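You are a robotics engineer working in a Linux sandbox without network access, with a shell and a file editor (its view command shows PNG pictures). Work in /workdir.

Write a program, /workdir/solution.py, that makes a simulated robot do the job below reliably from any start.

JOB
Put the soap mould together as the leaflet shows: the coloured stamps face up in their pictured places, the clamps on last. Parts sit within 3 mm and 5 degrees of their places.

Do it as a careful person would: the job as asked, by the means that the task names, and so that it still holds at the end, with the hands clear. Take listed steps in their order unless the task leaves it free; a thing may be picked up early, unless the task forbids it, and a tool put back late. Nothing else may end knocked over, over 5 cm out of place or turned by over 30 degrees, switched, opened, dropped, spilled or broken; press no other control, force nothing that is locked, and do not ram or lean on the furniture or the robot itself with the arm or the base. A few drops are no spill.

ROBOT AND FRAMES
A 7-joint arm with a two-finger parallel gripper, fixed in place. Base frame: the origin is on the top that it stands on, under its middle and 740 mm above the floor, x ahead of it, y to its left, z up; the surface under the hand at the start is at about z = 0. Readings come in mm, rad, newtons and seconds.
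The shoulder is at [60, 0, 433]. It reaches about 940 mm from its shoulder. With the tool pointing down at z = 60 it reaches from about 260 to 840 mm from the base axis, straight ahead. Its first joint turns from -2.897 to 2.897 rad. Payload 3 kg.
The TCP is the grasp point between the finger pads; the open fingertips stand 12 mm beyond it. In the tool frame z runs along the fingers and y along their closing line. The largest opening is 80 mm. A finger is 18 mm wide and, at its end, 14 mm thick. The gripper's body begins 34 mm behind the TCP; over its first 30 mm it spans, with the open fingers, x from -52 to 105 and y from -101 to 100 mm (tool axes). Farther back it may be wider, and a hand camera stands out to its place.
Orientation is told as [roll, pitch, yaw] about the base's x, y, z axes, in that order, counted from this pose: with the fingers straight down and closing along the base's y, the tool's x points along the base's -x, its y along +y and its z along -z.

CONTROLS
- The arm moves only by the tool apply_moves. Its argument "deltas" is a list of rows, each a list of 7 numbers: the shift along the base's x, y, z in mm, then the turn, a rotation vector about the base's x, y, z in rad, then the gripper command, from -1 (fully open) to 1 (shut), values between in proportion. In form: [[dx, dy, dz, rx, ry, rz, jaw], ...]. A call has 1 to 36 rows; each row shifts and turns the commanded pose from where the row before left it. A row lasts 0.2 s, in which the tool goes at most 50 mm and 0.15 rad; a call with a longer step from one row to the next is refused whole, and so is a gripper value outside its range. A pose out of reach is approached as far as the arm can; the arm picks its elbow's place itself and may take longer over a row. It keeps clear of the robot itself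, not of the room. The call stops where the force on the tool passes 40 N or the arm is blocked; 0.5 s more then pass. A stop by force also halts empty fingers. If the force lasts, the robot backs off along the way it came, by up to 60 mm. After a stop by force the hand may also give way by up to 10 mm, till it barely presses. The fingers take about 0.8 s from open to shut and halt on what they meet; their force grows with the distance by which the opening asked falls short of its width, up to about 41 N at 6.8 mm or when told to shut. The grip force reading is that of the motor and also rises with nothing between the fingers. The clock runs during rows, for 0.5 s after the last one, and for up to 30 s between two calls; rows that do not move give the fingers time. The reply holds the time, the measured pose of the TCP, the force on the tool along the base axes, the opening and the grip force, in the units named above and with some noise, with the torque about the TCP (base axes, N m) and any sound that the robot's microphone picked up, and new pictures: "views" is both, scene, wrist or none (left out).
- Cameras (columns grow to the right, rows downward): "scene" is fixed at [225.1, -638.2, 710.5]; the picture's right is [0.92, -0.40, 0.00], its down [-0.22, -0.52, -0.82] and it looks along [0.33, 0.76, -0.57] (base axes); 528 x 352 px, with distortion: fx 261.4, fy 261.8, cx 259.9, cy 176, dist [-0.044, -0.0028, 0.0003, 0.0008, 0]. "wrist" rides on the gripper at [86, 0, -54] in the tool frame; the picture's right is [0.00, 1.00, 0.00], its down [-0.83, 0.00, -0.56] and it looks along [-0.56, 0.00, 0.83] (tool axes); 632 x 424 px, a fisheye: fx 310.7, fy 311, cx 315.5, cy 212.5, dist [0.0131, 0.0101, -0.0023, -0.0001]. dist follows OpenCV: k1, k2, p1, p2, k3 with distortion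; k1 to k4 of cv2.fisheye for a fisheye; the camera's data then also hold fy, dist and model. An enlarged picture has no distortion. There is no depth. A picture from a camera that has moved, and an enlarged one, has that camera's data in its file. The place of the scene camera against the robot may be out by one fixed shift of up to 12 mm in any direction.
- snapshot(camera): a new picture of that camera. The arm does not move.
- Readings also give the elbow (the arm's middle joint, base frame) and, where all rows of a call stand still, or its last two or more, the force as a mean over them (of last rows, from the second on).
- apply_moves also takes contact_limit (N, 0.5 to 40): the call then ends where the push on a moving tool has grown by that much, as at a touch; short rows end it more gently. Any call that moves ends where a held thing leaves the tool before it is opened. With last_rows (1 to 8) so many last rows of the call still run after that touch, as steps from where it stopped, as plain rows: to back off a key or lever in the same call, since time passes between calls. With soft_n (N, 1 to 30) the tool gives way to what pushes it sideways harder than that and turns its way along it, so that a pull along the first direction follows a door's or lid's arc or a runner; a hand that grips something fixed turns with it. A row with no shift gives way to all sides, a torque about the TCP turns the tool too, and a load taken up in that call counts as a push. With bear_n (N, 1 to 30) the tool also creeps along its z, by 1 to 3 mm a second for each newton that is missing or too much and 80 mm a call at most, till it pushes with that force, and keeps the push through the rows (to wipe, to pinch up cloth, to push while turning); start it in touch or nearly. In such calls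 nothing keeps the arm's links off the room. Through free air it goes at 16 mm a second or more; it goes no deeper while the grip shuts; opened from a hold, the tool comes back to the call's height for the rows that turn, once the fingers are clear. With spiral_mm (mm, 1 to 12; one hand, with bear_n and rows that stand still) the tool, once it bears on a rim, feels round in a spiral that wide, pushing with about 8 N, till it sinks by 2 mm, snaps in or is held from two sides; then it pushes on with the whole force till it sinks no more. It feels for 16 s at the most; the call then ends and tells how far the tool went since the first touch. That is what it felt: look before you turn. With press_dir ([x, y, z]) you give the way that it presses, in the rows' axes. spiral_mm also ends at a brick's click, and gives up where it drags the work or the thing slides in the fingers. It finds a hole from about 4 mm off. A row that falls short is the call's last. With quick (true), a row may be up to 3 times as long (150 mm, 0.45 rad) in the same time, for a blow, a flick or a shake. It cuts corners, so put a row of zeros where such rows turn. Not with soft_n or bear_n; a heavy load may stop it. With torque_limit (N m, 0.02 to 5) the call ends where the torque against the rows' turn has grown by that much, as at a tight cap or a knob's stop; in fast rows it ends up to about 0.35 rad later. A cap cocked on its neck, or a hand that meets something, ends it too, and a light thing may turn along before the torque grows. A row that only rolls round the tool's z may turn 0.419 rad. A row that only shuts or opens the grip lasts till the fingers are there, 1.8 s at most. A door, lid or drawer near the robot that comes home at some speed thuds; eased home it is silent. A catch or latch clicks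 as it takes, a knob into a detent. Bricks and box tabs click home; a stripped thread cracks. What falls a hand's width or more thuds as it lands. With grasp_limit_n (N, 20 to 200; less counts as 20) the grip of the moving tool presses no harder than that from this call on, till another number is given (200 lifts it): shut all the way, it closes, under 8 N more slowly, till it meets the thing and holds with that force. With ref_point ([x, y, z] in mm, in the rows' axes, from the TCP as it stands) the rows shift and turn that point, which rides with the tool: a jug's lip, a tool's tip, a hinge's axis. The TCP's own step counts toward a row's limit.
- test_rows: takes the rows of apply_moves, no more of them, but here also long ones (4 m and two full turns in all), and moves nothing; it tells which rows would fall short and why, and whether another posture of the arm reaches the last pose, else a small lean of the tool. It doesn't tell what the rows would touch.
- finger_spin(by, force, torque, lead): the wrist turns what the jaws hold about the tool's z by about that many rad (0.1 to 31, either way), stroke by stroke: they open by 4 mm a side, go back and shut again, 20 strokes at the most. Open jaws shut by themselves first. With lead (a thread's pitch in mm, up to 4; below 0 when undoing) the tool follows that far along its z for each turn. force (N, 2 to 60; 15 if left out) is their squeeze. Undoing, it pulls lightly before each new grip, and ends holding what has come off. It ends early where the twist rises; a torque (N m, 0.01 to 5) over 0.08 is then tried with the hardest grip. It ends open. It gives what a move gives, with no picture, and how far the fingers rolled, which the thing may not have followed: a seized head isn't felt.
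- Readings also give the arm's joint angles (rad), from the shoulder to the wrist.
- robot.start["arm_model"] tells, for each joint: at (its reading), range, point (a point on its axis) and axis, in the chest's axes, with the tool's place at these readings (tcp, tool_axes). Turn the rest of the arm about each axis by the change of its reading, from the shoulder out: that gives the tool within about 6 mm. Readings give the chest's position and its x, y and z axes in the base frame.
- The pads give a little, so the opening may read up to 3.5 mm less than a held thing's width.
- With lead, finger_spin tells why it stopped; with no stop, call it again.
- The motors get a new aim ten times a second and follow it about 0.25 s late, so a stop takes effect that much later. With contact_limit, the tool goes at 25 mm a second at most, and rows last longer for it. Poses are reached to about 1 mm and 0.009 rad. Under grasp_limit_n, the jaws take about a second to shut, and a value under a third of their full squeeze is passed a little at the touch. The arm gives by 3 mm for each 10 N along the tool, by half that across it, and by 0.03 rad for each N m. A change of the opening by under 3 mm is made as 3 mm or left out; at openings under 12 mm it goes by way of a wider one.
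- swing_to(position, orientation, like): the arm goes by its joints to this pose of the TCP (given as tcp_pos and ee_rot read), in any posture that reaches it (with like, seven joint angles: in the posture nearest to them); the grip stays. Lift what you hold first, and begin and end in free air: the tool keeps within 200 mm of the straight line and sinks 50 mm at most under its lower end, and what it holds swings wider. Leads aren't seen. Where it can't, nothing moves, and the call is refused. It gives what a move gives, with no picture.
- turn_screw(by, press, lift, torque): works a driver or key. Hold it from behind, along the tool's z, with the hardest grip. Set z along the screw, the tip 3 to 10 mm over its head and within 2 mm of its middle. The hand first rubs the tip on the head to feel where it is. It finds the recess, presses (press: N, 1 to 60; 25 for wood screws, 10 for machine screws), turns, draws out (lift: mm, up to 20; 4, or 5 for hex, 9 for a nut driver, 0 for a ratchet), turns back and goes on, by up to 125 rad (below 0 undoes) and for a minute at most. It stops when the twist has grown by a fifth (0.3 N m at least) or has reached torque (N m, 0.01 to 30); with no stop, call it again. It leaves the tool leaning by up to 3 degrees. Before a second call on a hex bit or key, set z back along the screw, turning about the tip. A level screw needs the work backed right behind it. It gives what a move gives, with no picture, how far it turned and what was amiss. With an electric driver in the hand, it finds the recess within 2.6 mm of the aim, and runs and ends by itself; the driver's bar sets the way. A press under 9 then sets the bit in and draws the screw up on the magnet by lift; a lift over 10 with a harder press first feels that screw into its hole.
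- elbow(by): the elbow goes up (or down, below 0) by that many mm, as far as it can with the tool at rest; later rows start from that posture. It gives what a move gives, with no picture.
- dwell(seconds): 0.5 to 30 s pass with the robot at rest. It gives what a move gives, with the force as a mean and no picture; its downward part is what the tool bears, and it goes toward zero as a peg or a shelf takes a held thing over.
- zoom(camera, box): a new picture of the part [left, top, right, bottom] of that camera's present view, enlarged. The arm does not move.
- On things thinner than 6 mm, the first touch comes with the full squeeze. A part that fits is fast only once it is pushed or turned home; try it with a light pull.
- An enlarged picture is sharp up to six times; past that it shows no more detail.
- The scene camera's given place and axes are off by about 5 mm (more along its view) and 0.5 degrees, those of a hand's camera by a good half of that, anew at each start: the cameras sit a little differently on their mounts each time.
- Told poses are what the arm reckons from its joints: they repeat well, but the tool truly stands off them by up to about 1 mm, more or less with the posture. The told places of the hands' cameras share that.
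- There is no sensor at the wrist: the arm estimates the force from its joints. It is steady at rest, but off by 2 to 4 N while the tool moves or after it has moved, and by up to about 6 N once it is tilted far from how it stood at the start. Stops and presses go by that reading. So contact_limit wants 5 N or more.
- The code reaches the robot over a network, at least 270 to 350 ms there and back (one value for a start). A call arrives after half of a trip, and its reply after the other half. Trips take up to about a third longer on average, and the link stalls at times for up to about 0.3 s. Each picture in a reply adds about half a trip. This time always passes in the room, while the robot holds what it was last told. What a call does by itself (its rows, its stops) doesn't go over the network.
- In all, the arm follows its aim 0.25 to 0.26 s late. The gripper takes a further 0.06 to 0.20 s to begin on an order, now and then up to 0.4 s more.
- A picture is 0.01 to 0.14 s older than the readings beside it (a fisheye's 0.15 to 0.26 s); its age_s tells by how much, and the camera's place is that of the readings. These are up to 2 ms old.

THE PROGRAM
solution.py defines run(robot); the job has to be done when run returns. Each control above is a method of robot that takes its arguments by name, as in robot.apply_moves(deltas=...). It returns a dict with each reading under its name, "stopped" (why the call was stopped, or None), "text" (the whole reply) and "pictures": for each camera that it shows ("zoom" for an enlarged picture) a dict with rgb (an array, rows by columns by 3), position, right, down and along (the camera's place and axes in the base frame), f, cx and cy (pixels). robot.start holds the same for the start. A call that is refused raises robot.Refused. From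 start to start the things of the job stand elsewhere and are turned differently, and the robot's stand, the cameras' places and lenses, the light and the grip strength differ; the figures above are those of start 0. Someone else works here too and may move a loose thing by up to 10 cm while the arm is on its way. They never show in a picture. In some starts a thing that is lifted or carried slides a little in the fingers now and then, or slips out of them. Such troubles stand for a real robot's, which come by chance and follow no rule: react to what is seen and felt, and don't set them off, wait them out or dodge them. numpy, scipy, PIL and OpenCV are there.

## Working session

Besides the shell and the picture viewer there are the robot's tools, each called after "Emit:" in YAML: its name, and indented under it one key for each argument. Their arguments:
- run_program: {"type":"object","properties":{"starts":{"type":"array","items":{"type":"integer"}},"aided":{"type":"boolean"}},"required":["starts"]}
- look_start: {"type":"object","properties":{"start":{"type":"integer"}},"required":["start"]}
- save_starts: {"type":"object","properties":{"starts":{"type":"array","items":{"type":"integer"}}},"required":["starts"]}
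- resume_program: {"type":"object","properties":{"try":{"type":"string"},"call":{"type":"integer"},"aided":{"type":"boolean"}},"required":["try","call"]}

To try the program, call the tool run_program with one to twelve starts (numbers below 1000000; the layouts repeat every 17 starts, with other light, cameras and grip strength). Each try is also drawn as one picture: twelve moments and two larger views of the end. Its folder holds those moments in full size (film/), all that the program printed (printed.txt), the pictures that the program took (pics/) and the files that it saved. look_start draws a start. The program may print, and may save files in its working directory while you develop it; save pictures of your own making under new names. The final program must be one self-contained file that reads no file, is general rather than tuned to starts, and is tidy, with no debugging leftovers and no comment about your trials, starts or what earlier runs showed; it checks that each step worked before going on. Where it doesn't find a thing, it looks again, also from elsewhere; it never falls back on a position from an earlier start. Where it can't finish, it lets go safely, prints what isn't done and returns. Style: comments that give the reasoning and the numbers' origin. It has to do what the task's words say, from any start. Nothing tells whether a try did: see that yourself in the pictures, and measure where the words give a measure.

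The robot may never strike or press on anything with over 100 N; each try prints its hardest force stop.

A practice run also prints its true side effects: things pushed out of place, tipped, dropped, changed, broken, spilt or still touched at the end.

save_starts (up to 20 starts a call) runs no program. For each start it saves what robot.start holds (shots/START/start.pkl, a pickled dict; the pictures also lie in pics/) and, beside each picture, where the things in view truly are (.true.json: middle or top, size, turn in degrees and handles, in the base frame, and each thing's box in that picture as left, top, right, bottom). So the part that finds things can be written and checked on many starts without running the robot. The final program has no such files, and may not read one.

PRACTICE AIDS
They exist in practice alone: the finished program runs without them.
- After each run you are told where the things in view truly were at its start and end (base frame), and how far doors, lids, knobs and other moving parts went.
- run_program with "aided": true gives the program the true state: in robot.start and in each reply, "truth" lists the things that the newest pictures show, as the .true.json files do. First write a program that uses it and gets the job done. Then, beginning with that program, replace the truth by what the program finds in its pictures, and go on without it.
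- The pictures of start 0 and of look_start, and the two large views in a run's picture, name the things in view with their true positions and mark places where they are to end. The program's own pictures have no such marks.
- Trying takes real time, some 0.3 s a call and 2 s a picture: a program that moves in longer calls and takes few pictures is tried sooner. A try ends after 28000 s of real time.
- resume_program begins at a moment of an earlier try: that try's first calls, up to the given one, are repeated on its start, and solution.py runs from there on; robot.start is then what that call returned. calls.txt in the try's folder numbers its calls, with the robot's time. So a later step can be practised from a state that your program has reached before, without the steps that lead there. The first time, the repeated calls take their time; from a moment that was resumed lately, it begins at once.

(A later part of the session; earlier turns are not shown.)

Emit:
run_program:
  starts: [17,18,19,20,21,22]
  aided: true

```text
start 17: the program ran to its end; ended at 33 s after 11 calls; force stops 0; side effects: none; picture: runs/011_start17/film.png
truly, at the start (base frame, mm): pink soap stamp middle [484.0, 113.0, 6.0], turned 141.0 degrees; orange soap stamp middle [264.0, 9.0, 6.0], turned 97.0 degrees; yellow soap stamp middle [331.0, -27.0, 6.0], turned -4.0 degrees; green soap stamp middle [196.0, -200.0, 6.0], turned -67.0 degrees; purple soap stamp middle [671.0, -72.0, 6.0], turned 134.0 degrees; blue soap stamp middle [378.0, -266.0, 6.0], turned -57.0 degrees; dark mould clamp middle [183.0, 459.0, 14.0], turned 78.0 degrees; dark mould clamp middle [526.0, 484.0, 14.0], turned 86.0 degrees; long divider middle [372.0, 534.0, 29.0], turned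 -82.0 degrees; mould side middle [419.0, 540.0, 33.0], turned -82.0 degrees; mould side middle [467.0, 547.0, 33.0], turned 98.0 degrees; short divider middle [395.0, -93.0, 29.0], turned -101.0 degrees; short divider middle [436.0, -100.0, 29.0], turned -101.0 degrees; mould end middle [478.0, -108.0, 29.0], turned -101.0 degrees; mould end middle [519.0, -116.0, 29.0], turned -101.0 degrees; leaflet middle [653.0, 230.0, 133.0], turned -90.0 degrees
truly, at the end (base frame, mm): pink soap stamp middle [484.0, 113.0, 6.0], turned 141.0 degrees; orange soap stamp middle [264.0, 9.0, 6.0], turned 97.0 degrees; yellow soap stamp middle [331.0, -27.0, 6.0], turned -4.0 degrees; green soap stamp middle [196.0, -200.0, 6.0], turned -67.0 degrees; purple soap stamp middle [671.0, -72.0, 6.0], turned 134.0 degrees; blue soap stamp middle [378.0, -266.0, 6.0], turned -57.0 degrees; dark mould clamp middle [183.0, 459.0, 14.0], turned 78.0 degrees; dark mould clamp middle [526.0, 484.0, 14.0], turned 86.0 degrees; long divider middle [372.0, 534.0, 29.0], turned -82.0 degrees; mould side middle [419.0, 540.0, 33.0], turned -82.0 degrees; mould side middle [467.0, 547.0, 33.0], turned 98.0 degrees; short divider middle [395.0, -93.0, 29.0], turned -101.0 degrees; short divider middle [436.0, -100.0, 29.0], turned -101.0 degrees; mould end middle [478.0, -108.0, 29.0], turned -101.0 degrees; mould end middle [519.0, -116.0, 29.0], turned -101.0 degrees; slotted rest middle [372.0, 534.0, 10.0], turned -82.0 degrees
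19

start 18: the program ran to its end; ended at 31 s after 11 calls; force stops 0; side effects: none; picture: runs/011_start18/film.png
truly, at the start (base frame, mm): pink soap stamp middle [335.0, 84.0, 6.0], turned 74.0 degrees; orange soap stamp middle [303.0, 143.0, 6.0], turned -88.0 degrees; yellow soap stamp middle [357.0, 209.0, 6.0], turned -176.0 degrees; green soap stamp middle [455.0, -45.0, 6.0], turned 92.0 degrees; purple soap stamp middle [582.0, 17.0, 6.0], turned 147.0 degrees; blue soap stamp middle [221.0, -32.0, 6.0], turned 38.0 degrees; dark mould clamp middle [102.0, 721.0, 14.0], turned -113.0 degrees; dark mould clamp middle [324.0, 717.0, 20.0], turned -83.0 degrees; long divider middle [371.0, 724.0, 29.0], turned -83.0 degrees; mould side middle [419.0, 730.0, 33.0], turned -83.0 degrees; mould side middle [467.0, 736.0, 33.0], turned 97.0 degrees; short divider middle [416.0, 127.0, 29.0], turned -93.0 degrees; short divider middle [458.0, 125.0, 29.0], turned -93.0 degrees; mould end middle [477.0, 330.0, 23.0], turned 117.0 degrees; mould end middle [661.0, 84.0, 23.0], turned -104.0 degrees; soap mould base middle [285.0, 400.0, 12.0], turned -90.0 degrees
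truly, at the end (base frame, mm): pink soap stamp middle [335.0, 84.0, 6.0], turned 74.0 degrees; orange soap stamp middle [303.0, 143.0, 6.0], turned -88.0 degrees; yellow soap stamp middle [357.0, 209.0, 6.0], turned -176.0 degrees; green soap stamp middle [455.0, -45.0, 6.0], turned 92.0 degrees; purple soap stamp middle [582.0, 17.0, 6.0], turned 147.0 degrees; blue soap stamp middle [221.0, -32.0, 6.0], turned 38.0 degrees; dark mould clamp middle [102.0, 721.0, 14.0], turned -113.0 degrees; dark mould clamp middle [324.0, 717.0, 20.0], turned -83.0 degrees; long divider middle [371.0, 724.0, 29.0], turned -83.0 degrees; mould side middle [419.0, 730.0, 33.0], turned -83.0 degrees; mould side middle [467.0, 736.0, 33.0], turned 97.0 degrees; short divider middle [416.0, 127.0, 29.0], turned -93.0 degrees; short divider middle [458.0, 125.0, 29.0], turned -93.0 degrees; mould end middle [477.0, 330.0, 23.0], turned 117.0 degrees; mould end middle [661.0, 84.0, 23.0], turned -104.0 degrees; soap mould base middle [285.0, 400.0, 12.0], turned -90.0 degrees
19

start 19: the program ran to its end; ended at 33 s after 11 calls; force stops 0; side effects: none; picture: runs/011_start19/film.png
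truly, at the start (base frame, mm): pink soap stamp middle [544.0, -110.0, 6.0], turned 136.0 degrees; orange soap stamp middle [213.0, 45.0, 6.0], turned -164.0 degrees; yellow soap stamp middle [251.0, -49.0, 6.0], turned -2.0 degrees; green soap stamp middle [280.0, -192.0, 6.0], turned 48.0 degrees; purple soap stamp middle [259.0, -367.0, 6.0], turned -166.0 degrees; blue soap stamp middle [197.0, -147.0, 6.0], turned -147.0 degrees; dark mould clamp middle [648.0, 232.0, 20.0], turned -144.0 degrees; dark mould clamp middle [676.0, 193.0, 20.0], turned -144.0 degrees; long divider middle [705.0, 155.0, 29.0], turned -144.0 degrees; mould side middle [733.0, 116.0, 33.0], turned -144.0 degrees; mould side middle [762.0, 78.0, 33.0], turned 36.0 degrees; short divider middle [329.0, -237.0, 29.0], turned -135.0 degrees; short divider middle [359.0, -267.0, 29.0], turned -135.0 degrees; mould end middle [398.0, -154.0, 23.0], turned -41.0 degrees; mould end middle [472.0, -436.0, 23.0], turned -31.0 degrees; soap mould base middle [449.0, 46.0, 12.0], turned -135.0 degrees
truly, at the end (base frame, mm): pink soap stamp middle [544.0, -110.0, 6.0], turned 136.0 degrees; orange soap stamp middle [213.0, 45.0, 6.0], turned -164.0 degrees; yellow soap stamp middle [251.0, -49.0, 6.0], turned -2.0 degrees; green soap stamp middle [280.0, -192.0, 6.0], turned 48.0 degrees; purple soap stamp middle [259.0, -367.0, 6.0], turned -166.0 degrees; blue soap stamp middle [197.0, -147.0, 6.0], turned -147.0 degrees; dark mould clamp middle [648.0, 232.0, 20.0], turned -144.0 degrees; dark mould clamp middle [676.0, 193.0, 20.0], turned -144.0 degrees; long divider middle [705.0, 155.0, 29.0], turned -144.0 degrees; mould side middle [733.0, 116.0, 33.0], turned -144.0 degrees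; mould side middle [762.0, 78.0, 33.0], turned 36.0 degrees; short divider middle [329.0, -237.0, 29.0], turned -135.0 degrees; short divider middle [359.0, -267.0, 29.0], turned -135.0 degrees; mould end middle [398.0, -154.0, 23.0], turned -41.0 degrees; mould end middle [472.0, -436.0, 23.0], turned -31.0 degrees
19

start 20: the program ran to its end; ended at 33 s after 11 calls; force stops 0; side effects: none; picture: runs/011_start20/film.png
truly, at the start (base frame, mm): pink soap stamp middle [257.0, -184.0, 6.0], turned -4.0 degrees; orange soap stamp middle [175.0, 43.0, 6.0], turned 176.0 degrees; yellow soap stamp middle [177.0, -99.0, 6.0], turned 85.0 degrees; green soap stamp middle [371.0, -175.0, 6.0], turned -42.0 degrees; purple soap stamp middle [581.0, 15.0, 6.0], turned 99.0 degrees; blue soap stamp middle [270.0, -64.0, 6.0], turned -78.0 degrees; dark mould clamp middle [-6.0, 369.0, 14.0], turned -1.0 degrees; dark mould clamp middle [248.0, 567.0, 20.0], turned -90.0 degrees; long divider middle [296.0, 567.0, 29.0], turned -90.0 degrees; mould side middle [344.0, 566.0, 33.0], turned -90.0 degrees; mould side middle [392.0, 566.0, 33.0], turned 90.0 degrees; short divider middle [350.0, -35.0, 29.0], turned -90.0 degrees; short divider middle [392.0, -35.0, 29.0], turned -90.0 degrees; mould end middle [454.0, 236.0, 23.0], turned -69.0 degrees; mould end middle [549.0, -125.0, 6.0], turned -2.0 degrees; leaflet middle [605.0, 326.0, 133.0], turned -90.0 degrees
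truly, at the end (base frame, mm): pink soap stamp middle [257.0, -184.0, 6.0], turned -4.0 degrees; orange soap stamp middle [175.0, 43.0, 6.0], turned 176.0 degrees; yellow soap stamp middle [177.0, -99.0, 6.0], turned 85.0 degrees; green soap stamp middle [371.0, -175.0, 6.0], turned -42.0 degrees; purple soap stamp middle [581.0, 15.0, 6.0], turned 99.0 degrees; blue soap stamp middle [270.0, -64.0, 6.0], turned -78.0 degrees; dark mould clamp middle [-6.0, 369.0, 14.0], turned -1.0 degrees; dark mould clamp middle [248.0, 567.0, 20.0], turned -90.0 degrees; long divider middle [296.0, 567.0, 29.0], turned -90.0 degrees; mould side middle [344.0, 566.0, 33.0], turned -90.0 degrees; mould side middle [392.0, 566.0, 33.0], turned 90.0 degrees; short divider middle [350.0, -35.0, 29.0], turned -90.0 degrees; short divider middle [392.0, -35.0, 29.0], turned -90.0 degrees; mould end middle [454.0, 236.0, 23.0], turned -69.0 degrees; mould end middle [549.0, -125.0, 6.0], turned -2.0 degrees; slotted rest middle [296.0, 567.0, 10.0], turned -90.0 degrees
19

start 21: the program ran to its end; ended at 31 s after 11 calls; force stops 0; side effects: none; picture: runs/011_start21/film.png
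truly, at the start (base frame, mm): pink soap stamp middle [458.0, 260.0, 6.0], turned 46.0 degrees; orange soap stamp middle [464.0, 468.0, 6.0], turned -120.0 degrees; yellow soap stamp middle [362.0, -15.0, 6.0], turned -82.0 degrees; green soap stamp middle [207.0, 156.0, 6.0], turned -95.0 degrees; purple soap stamp middle [292.0, 157.0, 6.0], turned 55.0 degrees; blue soap stamp middle [199.0, 96.0, 6.0], turned -94.0 degrees; dark mould clamp middle [216.0, 766.0, 14.0], turned 109.0 degrees; dark mould clamp middle [350.0, 690.0, 20.0], turned -87.0 degrees; long divider middle [398.0, 692.0, 29.0], turned -87.0 degrees; mould side middle [446.0, 695.0, 33.0], turned -87.0 degrees; mould side middle [494.0, 697.0, 33.0], turned 93.0 degrees; short divider middle [374.0, 113.0, 29.0], turned -86.0 degrees; short divider middle [416.0, 116.0, 29.0], turned -86.0 degrees; mould end middle [632.0, 33.0, 23.0], turned 95.0 degrees; mould end middle [500.0, 122.0, 29.0], turned -86.0 degrees; soap mould base middle [285.0, 400.0, 12.0], turned -90.0 degrees
truly, at the end (base frame, mm): pink soap stamp middle [458.0, 260.0, 6.0], turned 46.0 degrees; orange soap stamp middle [464.0, 468.0, 6.0], turned -120.0 degrees; yellow soap stamp middle [362.0, -15.0, 6.0], turned -82.0 degrees; green soap stamp middle [207.0, 156.0, 6.0], turned -95.0 degrees; purple soap stamp middle [292.0, 157.0, 6.0], turned 55.0 degrees; blue soap stamp middle [199.0, 96.0, 6.0], turned -94.0 degrees; dark mould clamp middle [216.0, 766.0, 14.0], turned 109.0 degrees; dark mould clamp middle [350.0, 690.0, 20.0], turned -87.0 degrees; long divider middle [398.0, 692.0, 29.0], turned -87.0 degrees; mould side middle [446.0, 695.0, 33.0], turned -87.0 degrees; mould side middle [494.0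, 697.0, 33.0], turned 93.0 degrees; short divider middle [374.0, 113.0, 29.0], turned -86.0 degrees; short divider middle [416.0, 116.0, 29.0], turned -86.0 degrees; mould end middle [632.0, 33.0, 23.0], turned 95.0 degrees; mould end middle [500.0, 122.0, 29.0], turned -86.0 degrees; soap mould base middle [285.0, 400.0, 12.0], turned -90.0 degrees
560 75 None [173.56133474 -80.71846272   0.        ]
19

start 22: the program ran to its end; ended at 33 s after 11 calls; force stops 0; side effects: none; picture: runs/011_start22/film.png
truly, at the start (base frame, mm): pink soap stamp middle [265.0, -424.0, 6.0], turned 17.0 degrees; orange soap stamp middle [238.0, -209.0, 6.0], turned 148.0 degrees; yellow soap stamp middle [173.0, -264.0, 6.0], turned -128.0 degrees; green soap stamp middle [19.0, -277.0, 6.0], turned -66.0 degrees; purple soap stamp middle [199.0, -74.0, 6.0], turned -129.0 degrees; blue soap stamp middle [158.0, -132.0, 6.0], turned -112.0 degrees; dark mould clamp middle [467.0, 374.0, 14.0], turned 94.0 degrees; dark mould clamp middle [527.0, -164.0, 14.0], turned -118.0 degrees; long divider middle [666.0, 191.0, 29.0], turned -108.0 degrees; mould side middle [712.0, 176.0, 33.0], turned -108.0 degrees; mould side middle [757.0, 162.0, 33.0], turned 72.0 degrees; short divider middle [294.0, -272.0, 29.0], turned -135.0 degrees; short divider middle [323.0, -302.0, 29.0], turned -135.0 degrees; mould end middle [353.0, -332.0, 29.0], turned -135.0 degrees; mould end middle [465.0, -466.0, 23.0], turned -155.0 degrees; slotted rest middle [666.0, 191.0, 10.0], turned -108.0 degrees
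truly, at the end (base frame, mm): pink soap stamp middle [265.0, -424.0, 6.0], turned 17.0 degrees; orange soap stamp middle [238.0, -209.0, 6.0], turned 148.0 degrees; yellow soap stamp middle [173.0, -264.0, 6.0], turned -128.0 degrees; green soap stamp middle [19.0, -277.0, 6.0], turned -66.0 degrees; purple soap stamp middle [199.0, -74.0, 6.0], turned -129.0 degrees; blue soap stamp middle [158.0, -132.0, 6.0], turned -112.0 degrees; dark mould clamp middle [467.0, 374.0, 14.0], turned 94.0 degrees; dark mould clamp middle [527.0, -164.0, 14.0], turned -118.0 degrees; long divider middle [666.0, 191.0, 29.0], turned -108.0 degrees; mould side middle [712.0, 176.0, 33.0], turned -108.0 degrees; mould side middle [757.0, 162.0, 33.0], turned 72.0 degrees; short divider middle [294.0, -272.0, 29.0], turned -135.0 degrees; short divider middle [323.0, -302.0, 29.0], turned -135.0 degrees; mould end middle [353.0, -332.0, 29.0], turned -135.0 degrees; mould end middle [465.0, -466.0, 23.0], turned -155.0 degrees
19
```

```bash
cd /workdir && ls src tmp runs && wc -l src/*
```

```text
runs:
002_start1
003_start4
004_start2
005_start3
006_start2
007_start0
008_start2
009_start2
010_start2
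011_start17
011_start18
011_start19
011_start20
011_start21
011_start22

src:
00_head.py
10_geometry.py
15_parts.py
20_vision.py
30_arm.py

tmp:
a.png
all.py
b.png
cal8.pkl
cam.py
dev.py
job.py
lib0.py
list.py
list.txt
mont.py
sc0.png
sc1.png
sc2.png
t1.py
t2.py
   16 src/00_head.py
  205 src/10_geometry.py
   92 src/15_parts.py
  225 src/20_vision.py
   99 src/30_arm.py
  637 total
```

```bash
cd /workdir && cat src/00_head.py src/10_geometry.py src/15_parts.py
```

```text
"""Assembles the soap mould of the leaflet.

Everything is found with the hand camera: box models of the parts are fitted
to the edges in its pictures.  Lengths are in mm, angles in rad, and a pose is
a 4x4 matrix in the robot's base frame unless its name says otherwise.
"""
import itertools
import math

import cv2
import numpy as np
from scipy.spatial.transform import Rotation

DEG = math.pi / 180


# ---------------------------------------------------------------- geometry

def pose(position=(0, 0, 0), rotation=None):
    result = np.eye(4)
    result[:3, 3] = position
    if rotation is not None:
        result[:3, :3] = rotation
    return result


def turn(axis, angle):
    """Rotation about the x (0), y (1) or z (2) axis."""
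    i, j = (axis + 1) % 3, (axis + 2) % 3
    result = np.eye(3)
    result[i, i] = result[j, j] = math.cos(angle)
    result[j, i] = math.sin(angle)
    result[i, j] = -result[j, i]
    return result


def from_rotvec(vector):
    return cv2.Rodrigues(np.asarray(vector, float))[0]


def to_rotvec(rotation):
    return Rotation.from_matrix(rotation).as_rotvec()


def inverse(frame):
    return pose(-frame[:3, :3].T @ frame[:3, 3], frame[:3, :3].T)


def apply(frame, points):
    return np.asarray(points, float) @ frame[:3, :3].T + frame[:3, 3]


def shifted(frame, offset):
    return pose(frame[:3, 3] + offset, frame[:3, :3])


def nudged(frame, twist):
    """The frame after a shift and a turn given in its own axes."""
    return frame @ pose(twist[:3], from_rotvec(twist[3:]))


def twist_between(start, end):
    step = inverse(start) @ end
    return np.r_[step[:3, 3], to_rotvec(step[:3, :3])]


def yaw_of(frame):
    return math.atan2(frame[1, 0], frame[0, 0])


def wrap(angle):
    return (angle + math.pi) % (2 * math.pi) - math.pi


def unit(vectors):
    return vectors / (np.linalg.norm(vectors, axis=-1, keepdims=True) + 1e-12)


class Boxes:
    """A set of oriented boxes: centres, axes (as columns) and half sizes."""

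    def __init__(self, centre=(), axes=(), half=()):
        self.centre = np.asarray(centre, float).reshape(-1, 3)
        self.axes = np.asarray(axes, float).reshape(-1, 3, 3)
        self.half = np.asarray(half, float).reshape(-1, 3)

    @staticmethod
    def spanning(*ranges):
        """Upright boxes, each given as (x0, x1, y0, y1, z0, z1)."""
        ranges = np.array(ranges, float).reshape(-1, 3, 2)
        return Boxes(ranges.mean(2), [np.eye(3)] * len(ranges),
                     abs(ranges[..., 1] - ranges[..., 0]) / 2)

    def __add__(self, other):
        return Boxes(np.r_[self.centre, other.centre], np.r_[self.axes, other.axes],
                     np.r_[self.half, other.half])

    def __len__(self):
        return len(self.centre)

    def __getitem__(self, chosen):
        return Boxes(self.centre[chosen], self.axes[chosen], self.half[chosen])

    def at(self, frame):
        return Boxes(apply(frame, self.centre), frame[:3, :3] @ self.axes, self.half)

    def grown(self, margin):
        return Boxes(self.centre, self.axes, self.half + margin)

    def hide(self, eye, points, slack=1.0):
        """Which of the points lie behind a box, as seen from the eye."""
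        hidden = np.zeros(len(points), bool)
        rays = points - eye
        reach = np.linalg.norm(rays, axis=1)
        rays = rays / reach[:, None]
        for centre, axes, half in zip(self.centre, self.axes, self.half):
            to_box = centre - eye
            near = np.flatnonzero((to_box @ to_box - (rays @ to_box) ** 2 < half @ half) & ~hidden)
            if len(near):
                rate = 1 / (rays[near] @ axes + 1e-12)
                middle, spread = (to_box @ axes) * rate, half * abs(rate)
                enter, leave = (middle - spread).max(1), (middle + spread).min(1)
                hidden[near] = (enter < leave) & (leave > 0) & (enter < reach[near] - slack)
        return hidden

    def gap(self, other, far=60.0):
        """Least distance to the other boxes, by separating axes; below 0 where they overlap."""
        offset = other.centre[None] - self.centre[:, None]
        ours = np.linalg.norm(self.half, axis=1)[:, None]
        outside = abs(np.einsum('ijk,jkl->ijl', offset, other.axes)) - other.half
        i, j = np.nonzero(np.linalg.norm(np.maximum(outside, 0), axis=2) < ours + far)
        if not len(i):
            return far
        a, b = self.axes[i].transpose(0, 2, 1), other.axes[j].transpose(0, 2, 1)
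        crossed = np.cross(a[:, :, None], b[:, None]).reshape(-1, 9, 3)
        length = np.linalg.norm(crossed, axis=2, keepdims=True)
        crossed = np.where(length > 1e-3, crossed / np.maximum(length, 1e-3), a[:, :1])
        trial = np.concatenate([a, b, crossed], 1)
        apart = (abs(trial @ offset[i, j][..., None]) - abs(trial @ self.axes[i]) @ self.half[i][..., None]
                 - abs(trial @ other.axes[j]) @ other.half[j][..., None])
        return min(far, apart.max(1).min())


class Shape:
    """A block with rectangular cuts, centred on its own frame.

    It is divided into cells along all cutting planes; the edges, the solid
    boxes and a scatter of surface points all follow from those cells.
    """

    def __init__(self, size, cuts=(), rounding=0.0, marks=()):
        self.size = np.array(size, float)
        self.rounding = rounding
        self.hull = Boxes([0, 0, 0], np.eye(3), self.size / 2)
        cuts = np.array(cuts, float).reshape(-1, 3, 2)
        planes = [np.unique(np.clip(np.r_[cuts[:, k].ravel(), -999, 999], -half, half).round(3))
                  for k, half in enumerate(self.size / 2)]
        middles = np.stack(np.meshgrid(*[(p[1:] + p[:-1]) / 2 for p in planes], indexing='ij'), -1)
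        solid = np.ones(middles.shape[:3], bool)
        for cut in cuts:
            solid &= ~((middles > cut[:, 0]) & (middles < cut[:, 1])).all(-1)
        self._find_edges(planes, solid, marks)
        self._merge_cells(planes, solid)
        self._scatter_points(cuts)

    def _find_edges(self, planes, solid, marks):
        """An edge runs wherever one or three of the four cells round a grid line are solid."""
        padded, edges = np.pad(solid, 1), []
        for k in range(3):
            u, v = (k + 1) % 3, (k + 2) % 3
            cells = padded.transpose(u, v, k)
            for i, j in np.ndindex(len(planes[u]), len(planes[v])):
                rounds = [tuple(cells[i:i + 2, j:j + 2, n + 1].ravel()) for n in range(len(planes[k]) - 1)]
                first = 0
                for four, run in itertools.groupby(rounds):
                    last = first + len(list(run))
                    if sum(four) in (1, 3):
                        convex = sum(four) == 1
                        odd = four.index(convex)
                        edge = np.zeros((5, 3))
                        edge[:2, u], edge[:2, v] = planes[u][i], planes[v][j]
                        edge[:2, k] = planes[k][[first, last]]
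                        edge[4] = 1 if convex else -1
                        edge[2, u], edge[3, v] = edge[4, 0] * (1 - 2 * np.array(divmod(odd, 2)))
                        edges.append(edge)
                    first = last
        # Marks are printed lines on the top face.
        edges += [[a, b, (0, 0, 1), (0, 0, 1), (0, 0, 0)] for a, b in marks]
        edges = np.array(edges, float)
        self.edge_ends, self.edge_faces, self.edge_sense = edges[:, :2], edges[:, 2:4], edges[:, 4, 0]

    def _merge_cells(self, planes, solid):
        left, ranges = solid.copy(), []
        while left.any():
            low = np.argwhere(left)[0]
            high = low + 1
            for k in range(3):
                while high[k] < solid.shape[k]:
                    wider = high + np.eye(3, dtype=int)[k]
                    if not solid[tuple(map(slice, low, wider))].all():
                        break
                    high = wider
            left[tuple(map(slice, low, high))] = False
            ranges.append([planes[k][[low[k], high[k]]] for k in range(3)])
        self.boxes = Boxes.spanning(*ranges)

    def _scatter_points(self, cuts):
        points, normals = [], []
        pitch = max(4.0, math.sqrt(np.prod(np.sort(self.size)[1:]) / 150))
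        for k, sign in itertools.product(range(3), (-1, 1)):
            counts = np.maximum(1, (self.size / pitch).round().astype(int))
            lines = [((np.arange(n) + .5) / n - .5) * s for n, s in zip(counts, self.size)]
            lines[k] = [sign * self.size[k] / 2]
            face = np.array(list(itertools.product(*lines)))
            for cut in cuts:
                face = face[~((face > cut[:, 0] - 1) & (face < cut[:, 1] + 1)).all(1)]
            points.append(face)
            normals.append(np.tile(sign * np.eye(3)[k], (len(face), 1)))
        self.points, self.normals = np.concatenate(points), np.concatenate(normals)


# ---------------------------------------------------------------- the parts
# Sizes were measured in enlarged pictures.  A part's x runs along its length
# (a stamp's y does), its z is up when it sits in the mould.

THROUGH = (-999, 999)
PLAY = 0.4                 # every groove is this much wider than its part, on each side
MOULD_Y = 3.5              # the mould's middle lies behind the base's, away from the label
COLUMN, ROW = 56.0, 38.0   # pockets stand at x = 0 and +-COLUMN, y = +-ROW
SIDE_Y, END_X, CLAMP_X = 80.0, 88.0, 109.0
POCKET_DEPTH, GROOVE_DEPTH = 3.0, 8.0
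SIDE_NOTCH, CLAMP_NOTCH = 10.0, 12.0


def slot(middle, width):
    return middle - width / 2 - PLAY, middle + width / 2 + PLAY


def rectangle(x0, x1, y0, y1, z):
    corners = [(x0, y0, z), (x1, y0, z), (x1, y1, z), (x0, y1, z)]
    return list(zip(corners, corners[1:] + corners[:1]))


def rest_shape(length, pitch, widths):
    """A slotted rest: its slots run along x, and parts stand 6 mm above the table in them."""
    middles = (np.arange(len(widths)) - (len(widths) - 1) / 2) * pitch
    return Shape((100, length, 20), [THROUGH + slot(y, w) + (-4, 99) for y, w in zip(middles, widths)], 0.8)


LABEL = (-50, 50, -104.5, -91.5)
SHAPES = {
    'base': Shape((280, 217, 24),
                  [slot(x, 36.4) + slot(MOULD_Y + y, 56.4) + (12 - POCKET_DEPTH, 99)
                   for x in (-COLUMN, 0, COLUMN) for y in (-ROW, ROW)]
                  + [slot(0, 254) + slot(MOULD_Y + y, 12) + (12 - GROOVE_DEPTH, 99) for y in (-SIDE_Y, SIDE_Y)],
                  0.0, rectangle(*LABEL, 12)),
    'stamp': Shape((36, 56, 11), (), 0.5),
    # The grooves of sides and ends are in the +y face, which looks into the mould.
    'side': Shape((254, 12, 54),
                  [slot(s * END_X, 12) + (1 - PLAY, 99) + THROUGH for s in (-1, 1)]
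                  + [slot(s * COLUMN / 2, 4) + (2 - PLAY, 99) + THROUGH for s in (-1, 1)]
                  + [slot(s * CLAMP_X, 12) + THROUGH + (27 - SIDE_NOTCH, 99) for s in (-1, 1)], 0.8),
    'end': Shape((158, 12, 46), [slot(0, 4) + (2 - PLAY, 99) + THROUGH], 0.8),
    'long divider': Shape((172, 4, 46), [slot(s * COLUMN / 2, 4) + THROUGH + (-PLAY, 99) for s in (-1, 1)], 0.8),
    'short divider': Shape((156, 4, 46), [slot(0, 4) + THROUGH + (-99, PLAY)], 0.8),
    'clamp': Shape((208, 12, 28), [slot(s * SIDE_Y, 12) + THROUGH + (-99, CLAMP_NOTCH - 14) for s in (-1, 1)], 0.8),
    'long rest': rest_shape(228, 48, (12, 12, 4, 12, 12)),
    'short rest': rest_shape(162, 42, (4, 4, 12, 12)),
}


class Thing:
    """Something in the room whose pose is known or supposed."""

    def __init__(self, kind, frame, colour=None):
        self.kind, self.pose, self.colour = kind, frame, colour
        self.shape = SHAPES[kind]

    @property
    def name(self):
        return f'{self.colour} {self.kind}' if self.colour else self.kind

    @property
    def boxes(self):
        return self.shape.boxes.at(self.pose)

    @property
    def hull(self):
        return self.shape.hull.at(self.pose)


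def boxes_of(things):
    return sum((thing.boxes for thing in things), Boxes())


# ---------------------------------------------------------------- the hand
# Outline in the tool frame (z along the fingers), from the data sheet and
# from enlarged scene pictures of the hand.

CAMERA_BOX = Boxes([93, 0, -66], turn(1, -34.2 * DEG), [14.5, 15, 14.5])
HAND_BODY = (Boxes.spanning((-21, 21, -101, 101, -48, -34), (-32, 32, -104, 104, -128, -48),
                            (-55, -29, -19, 19, -86, -46), (-46, 46, -94, 46, -200, -113))
             + Boxes([56, 0, -83], turn(1, -23 * DEG), [28, 8, 7]))


def finger_boxes(opening):
    """Pads (18 x 15 mm) and the outward cranks above them."""
    y = opening / 2
    return Boxes.spanning(*[(-x, x, s * (y + y0), s * (y + y1), z0, z1) for s in (-1, 1)
                            for x, y0, y1, z0, z1 in ((9, 0, 15, -7, 12), (9.5, 6, 21, -16, -7),
                                                      (10.5, 10, 27, -34, -16))])
```

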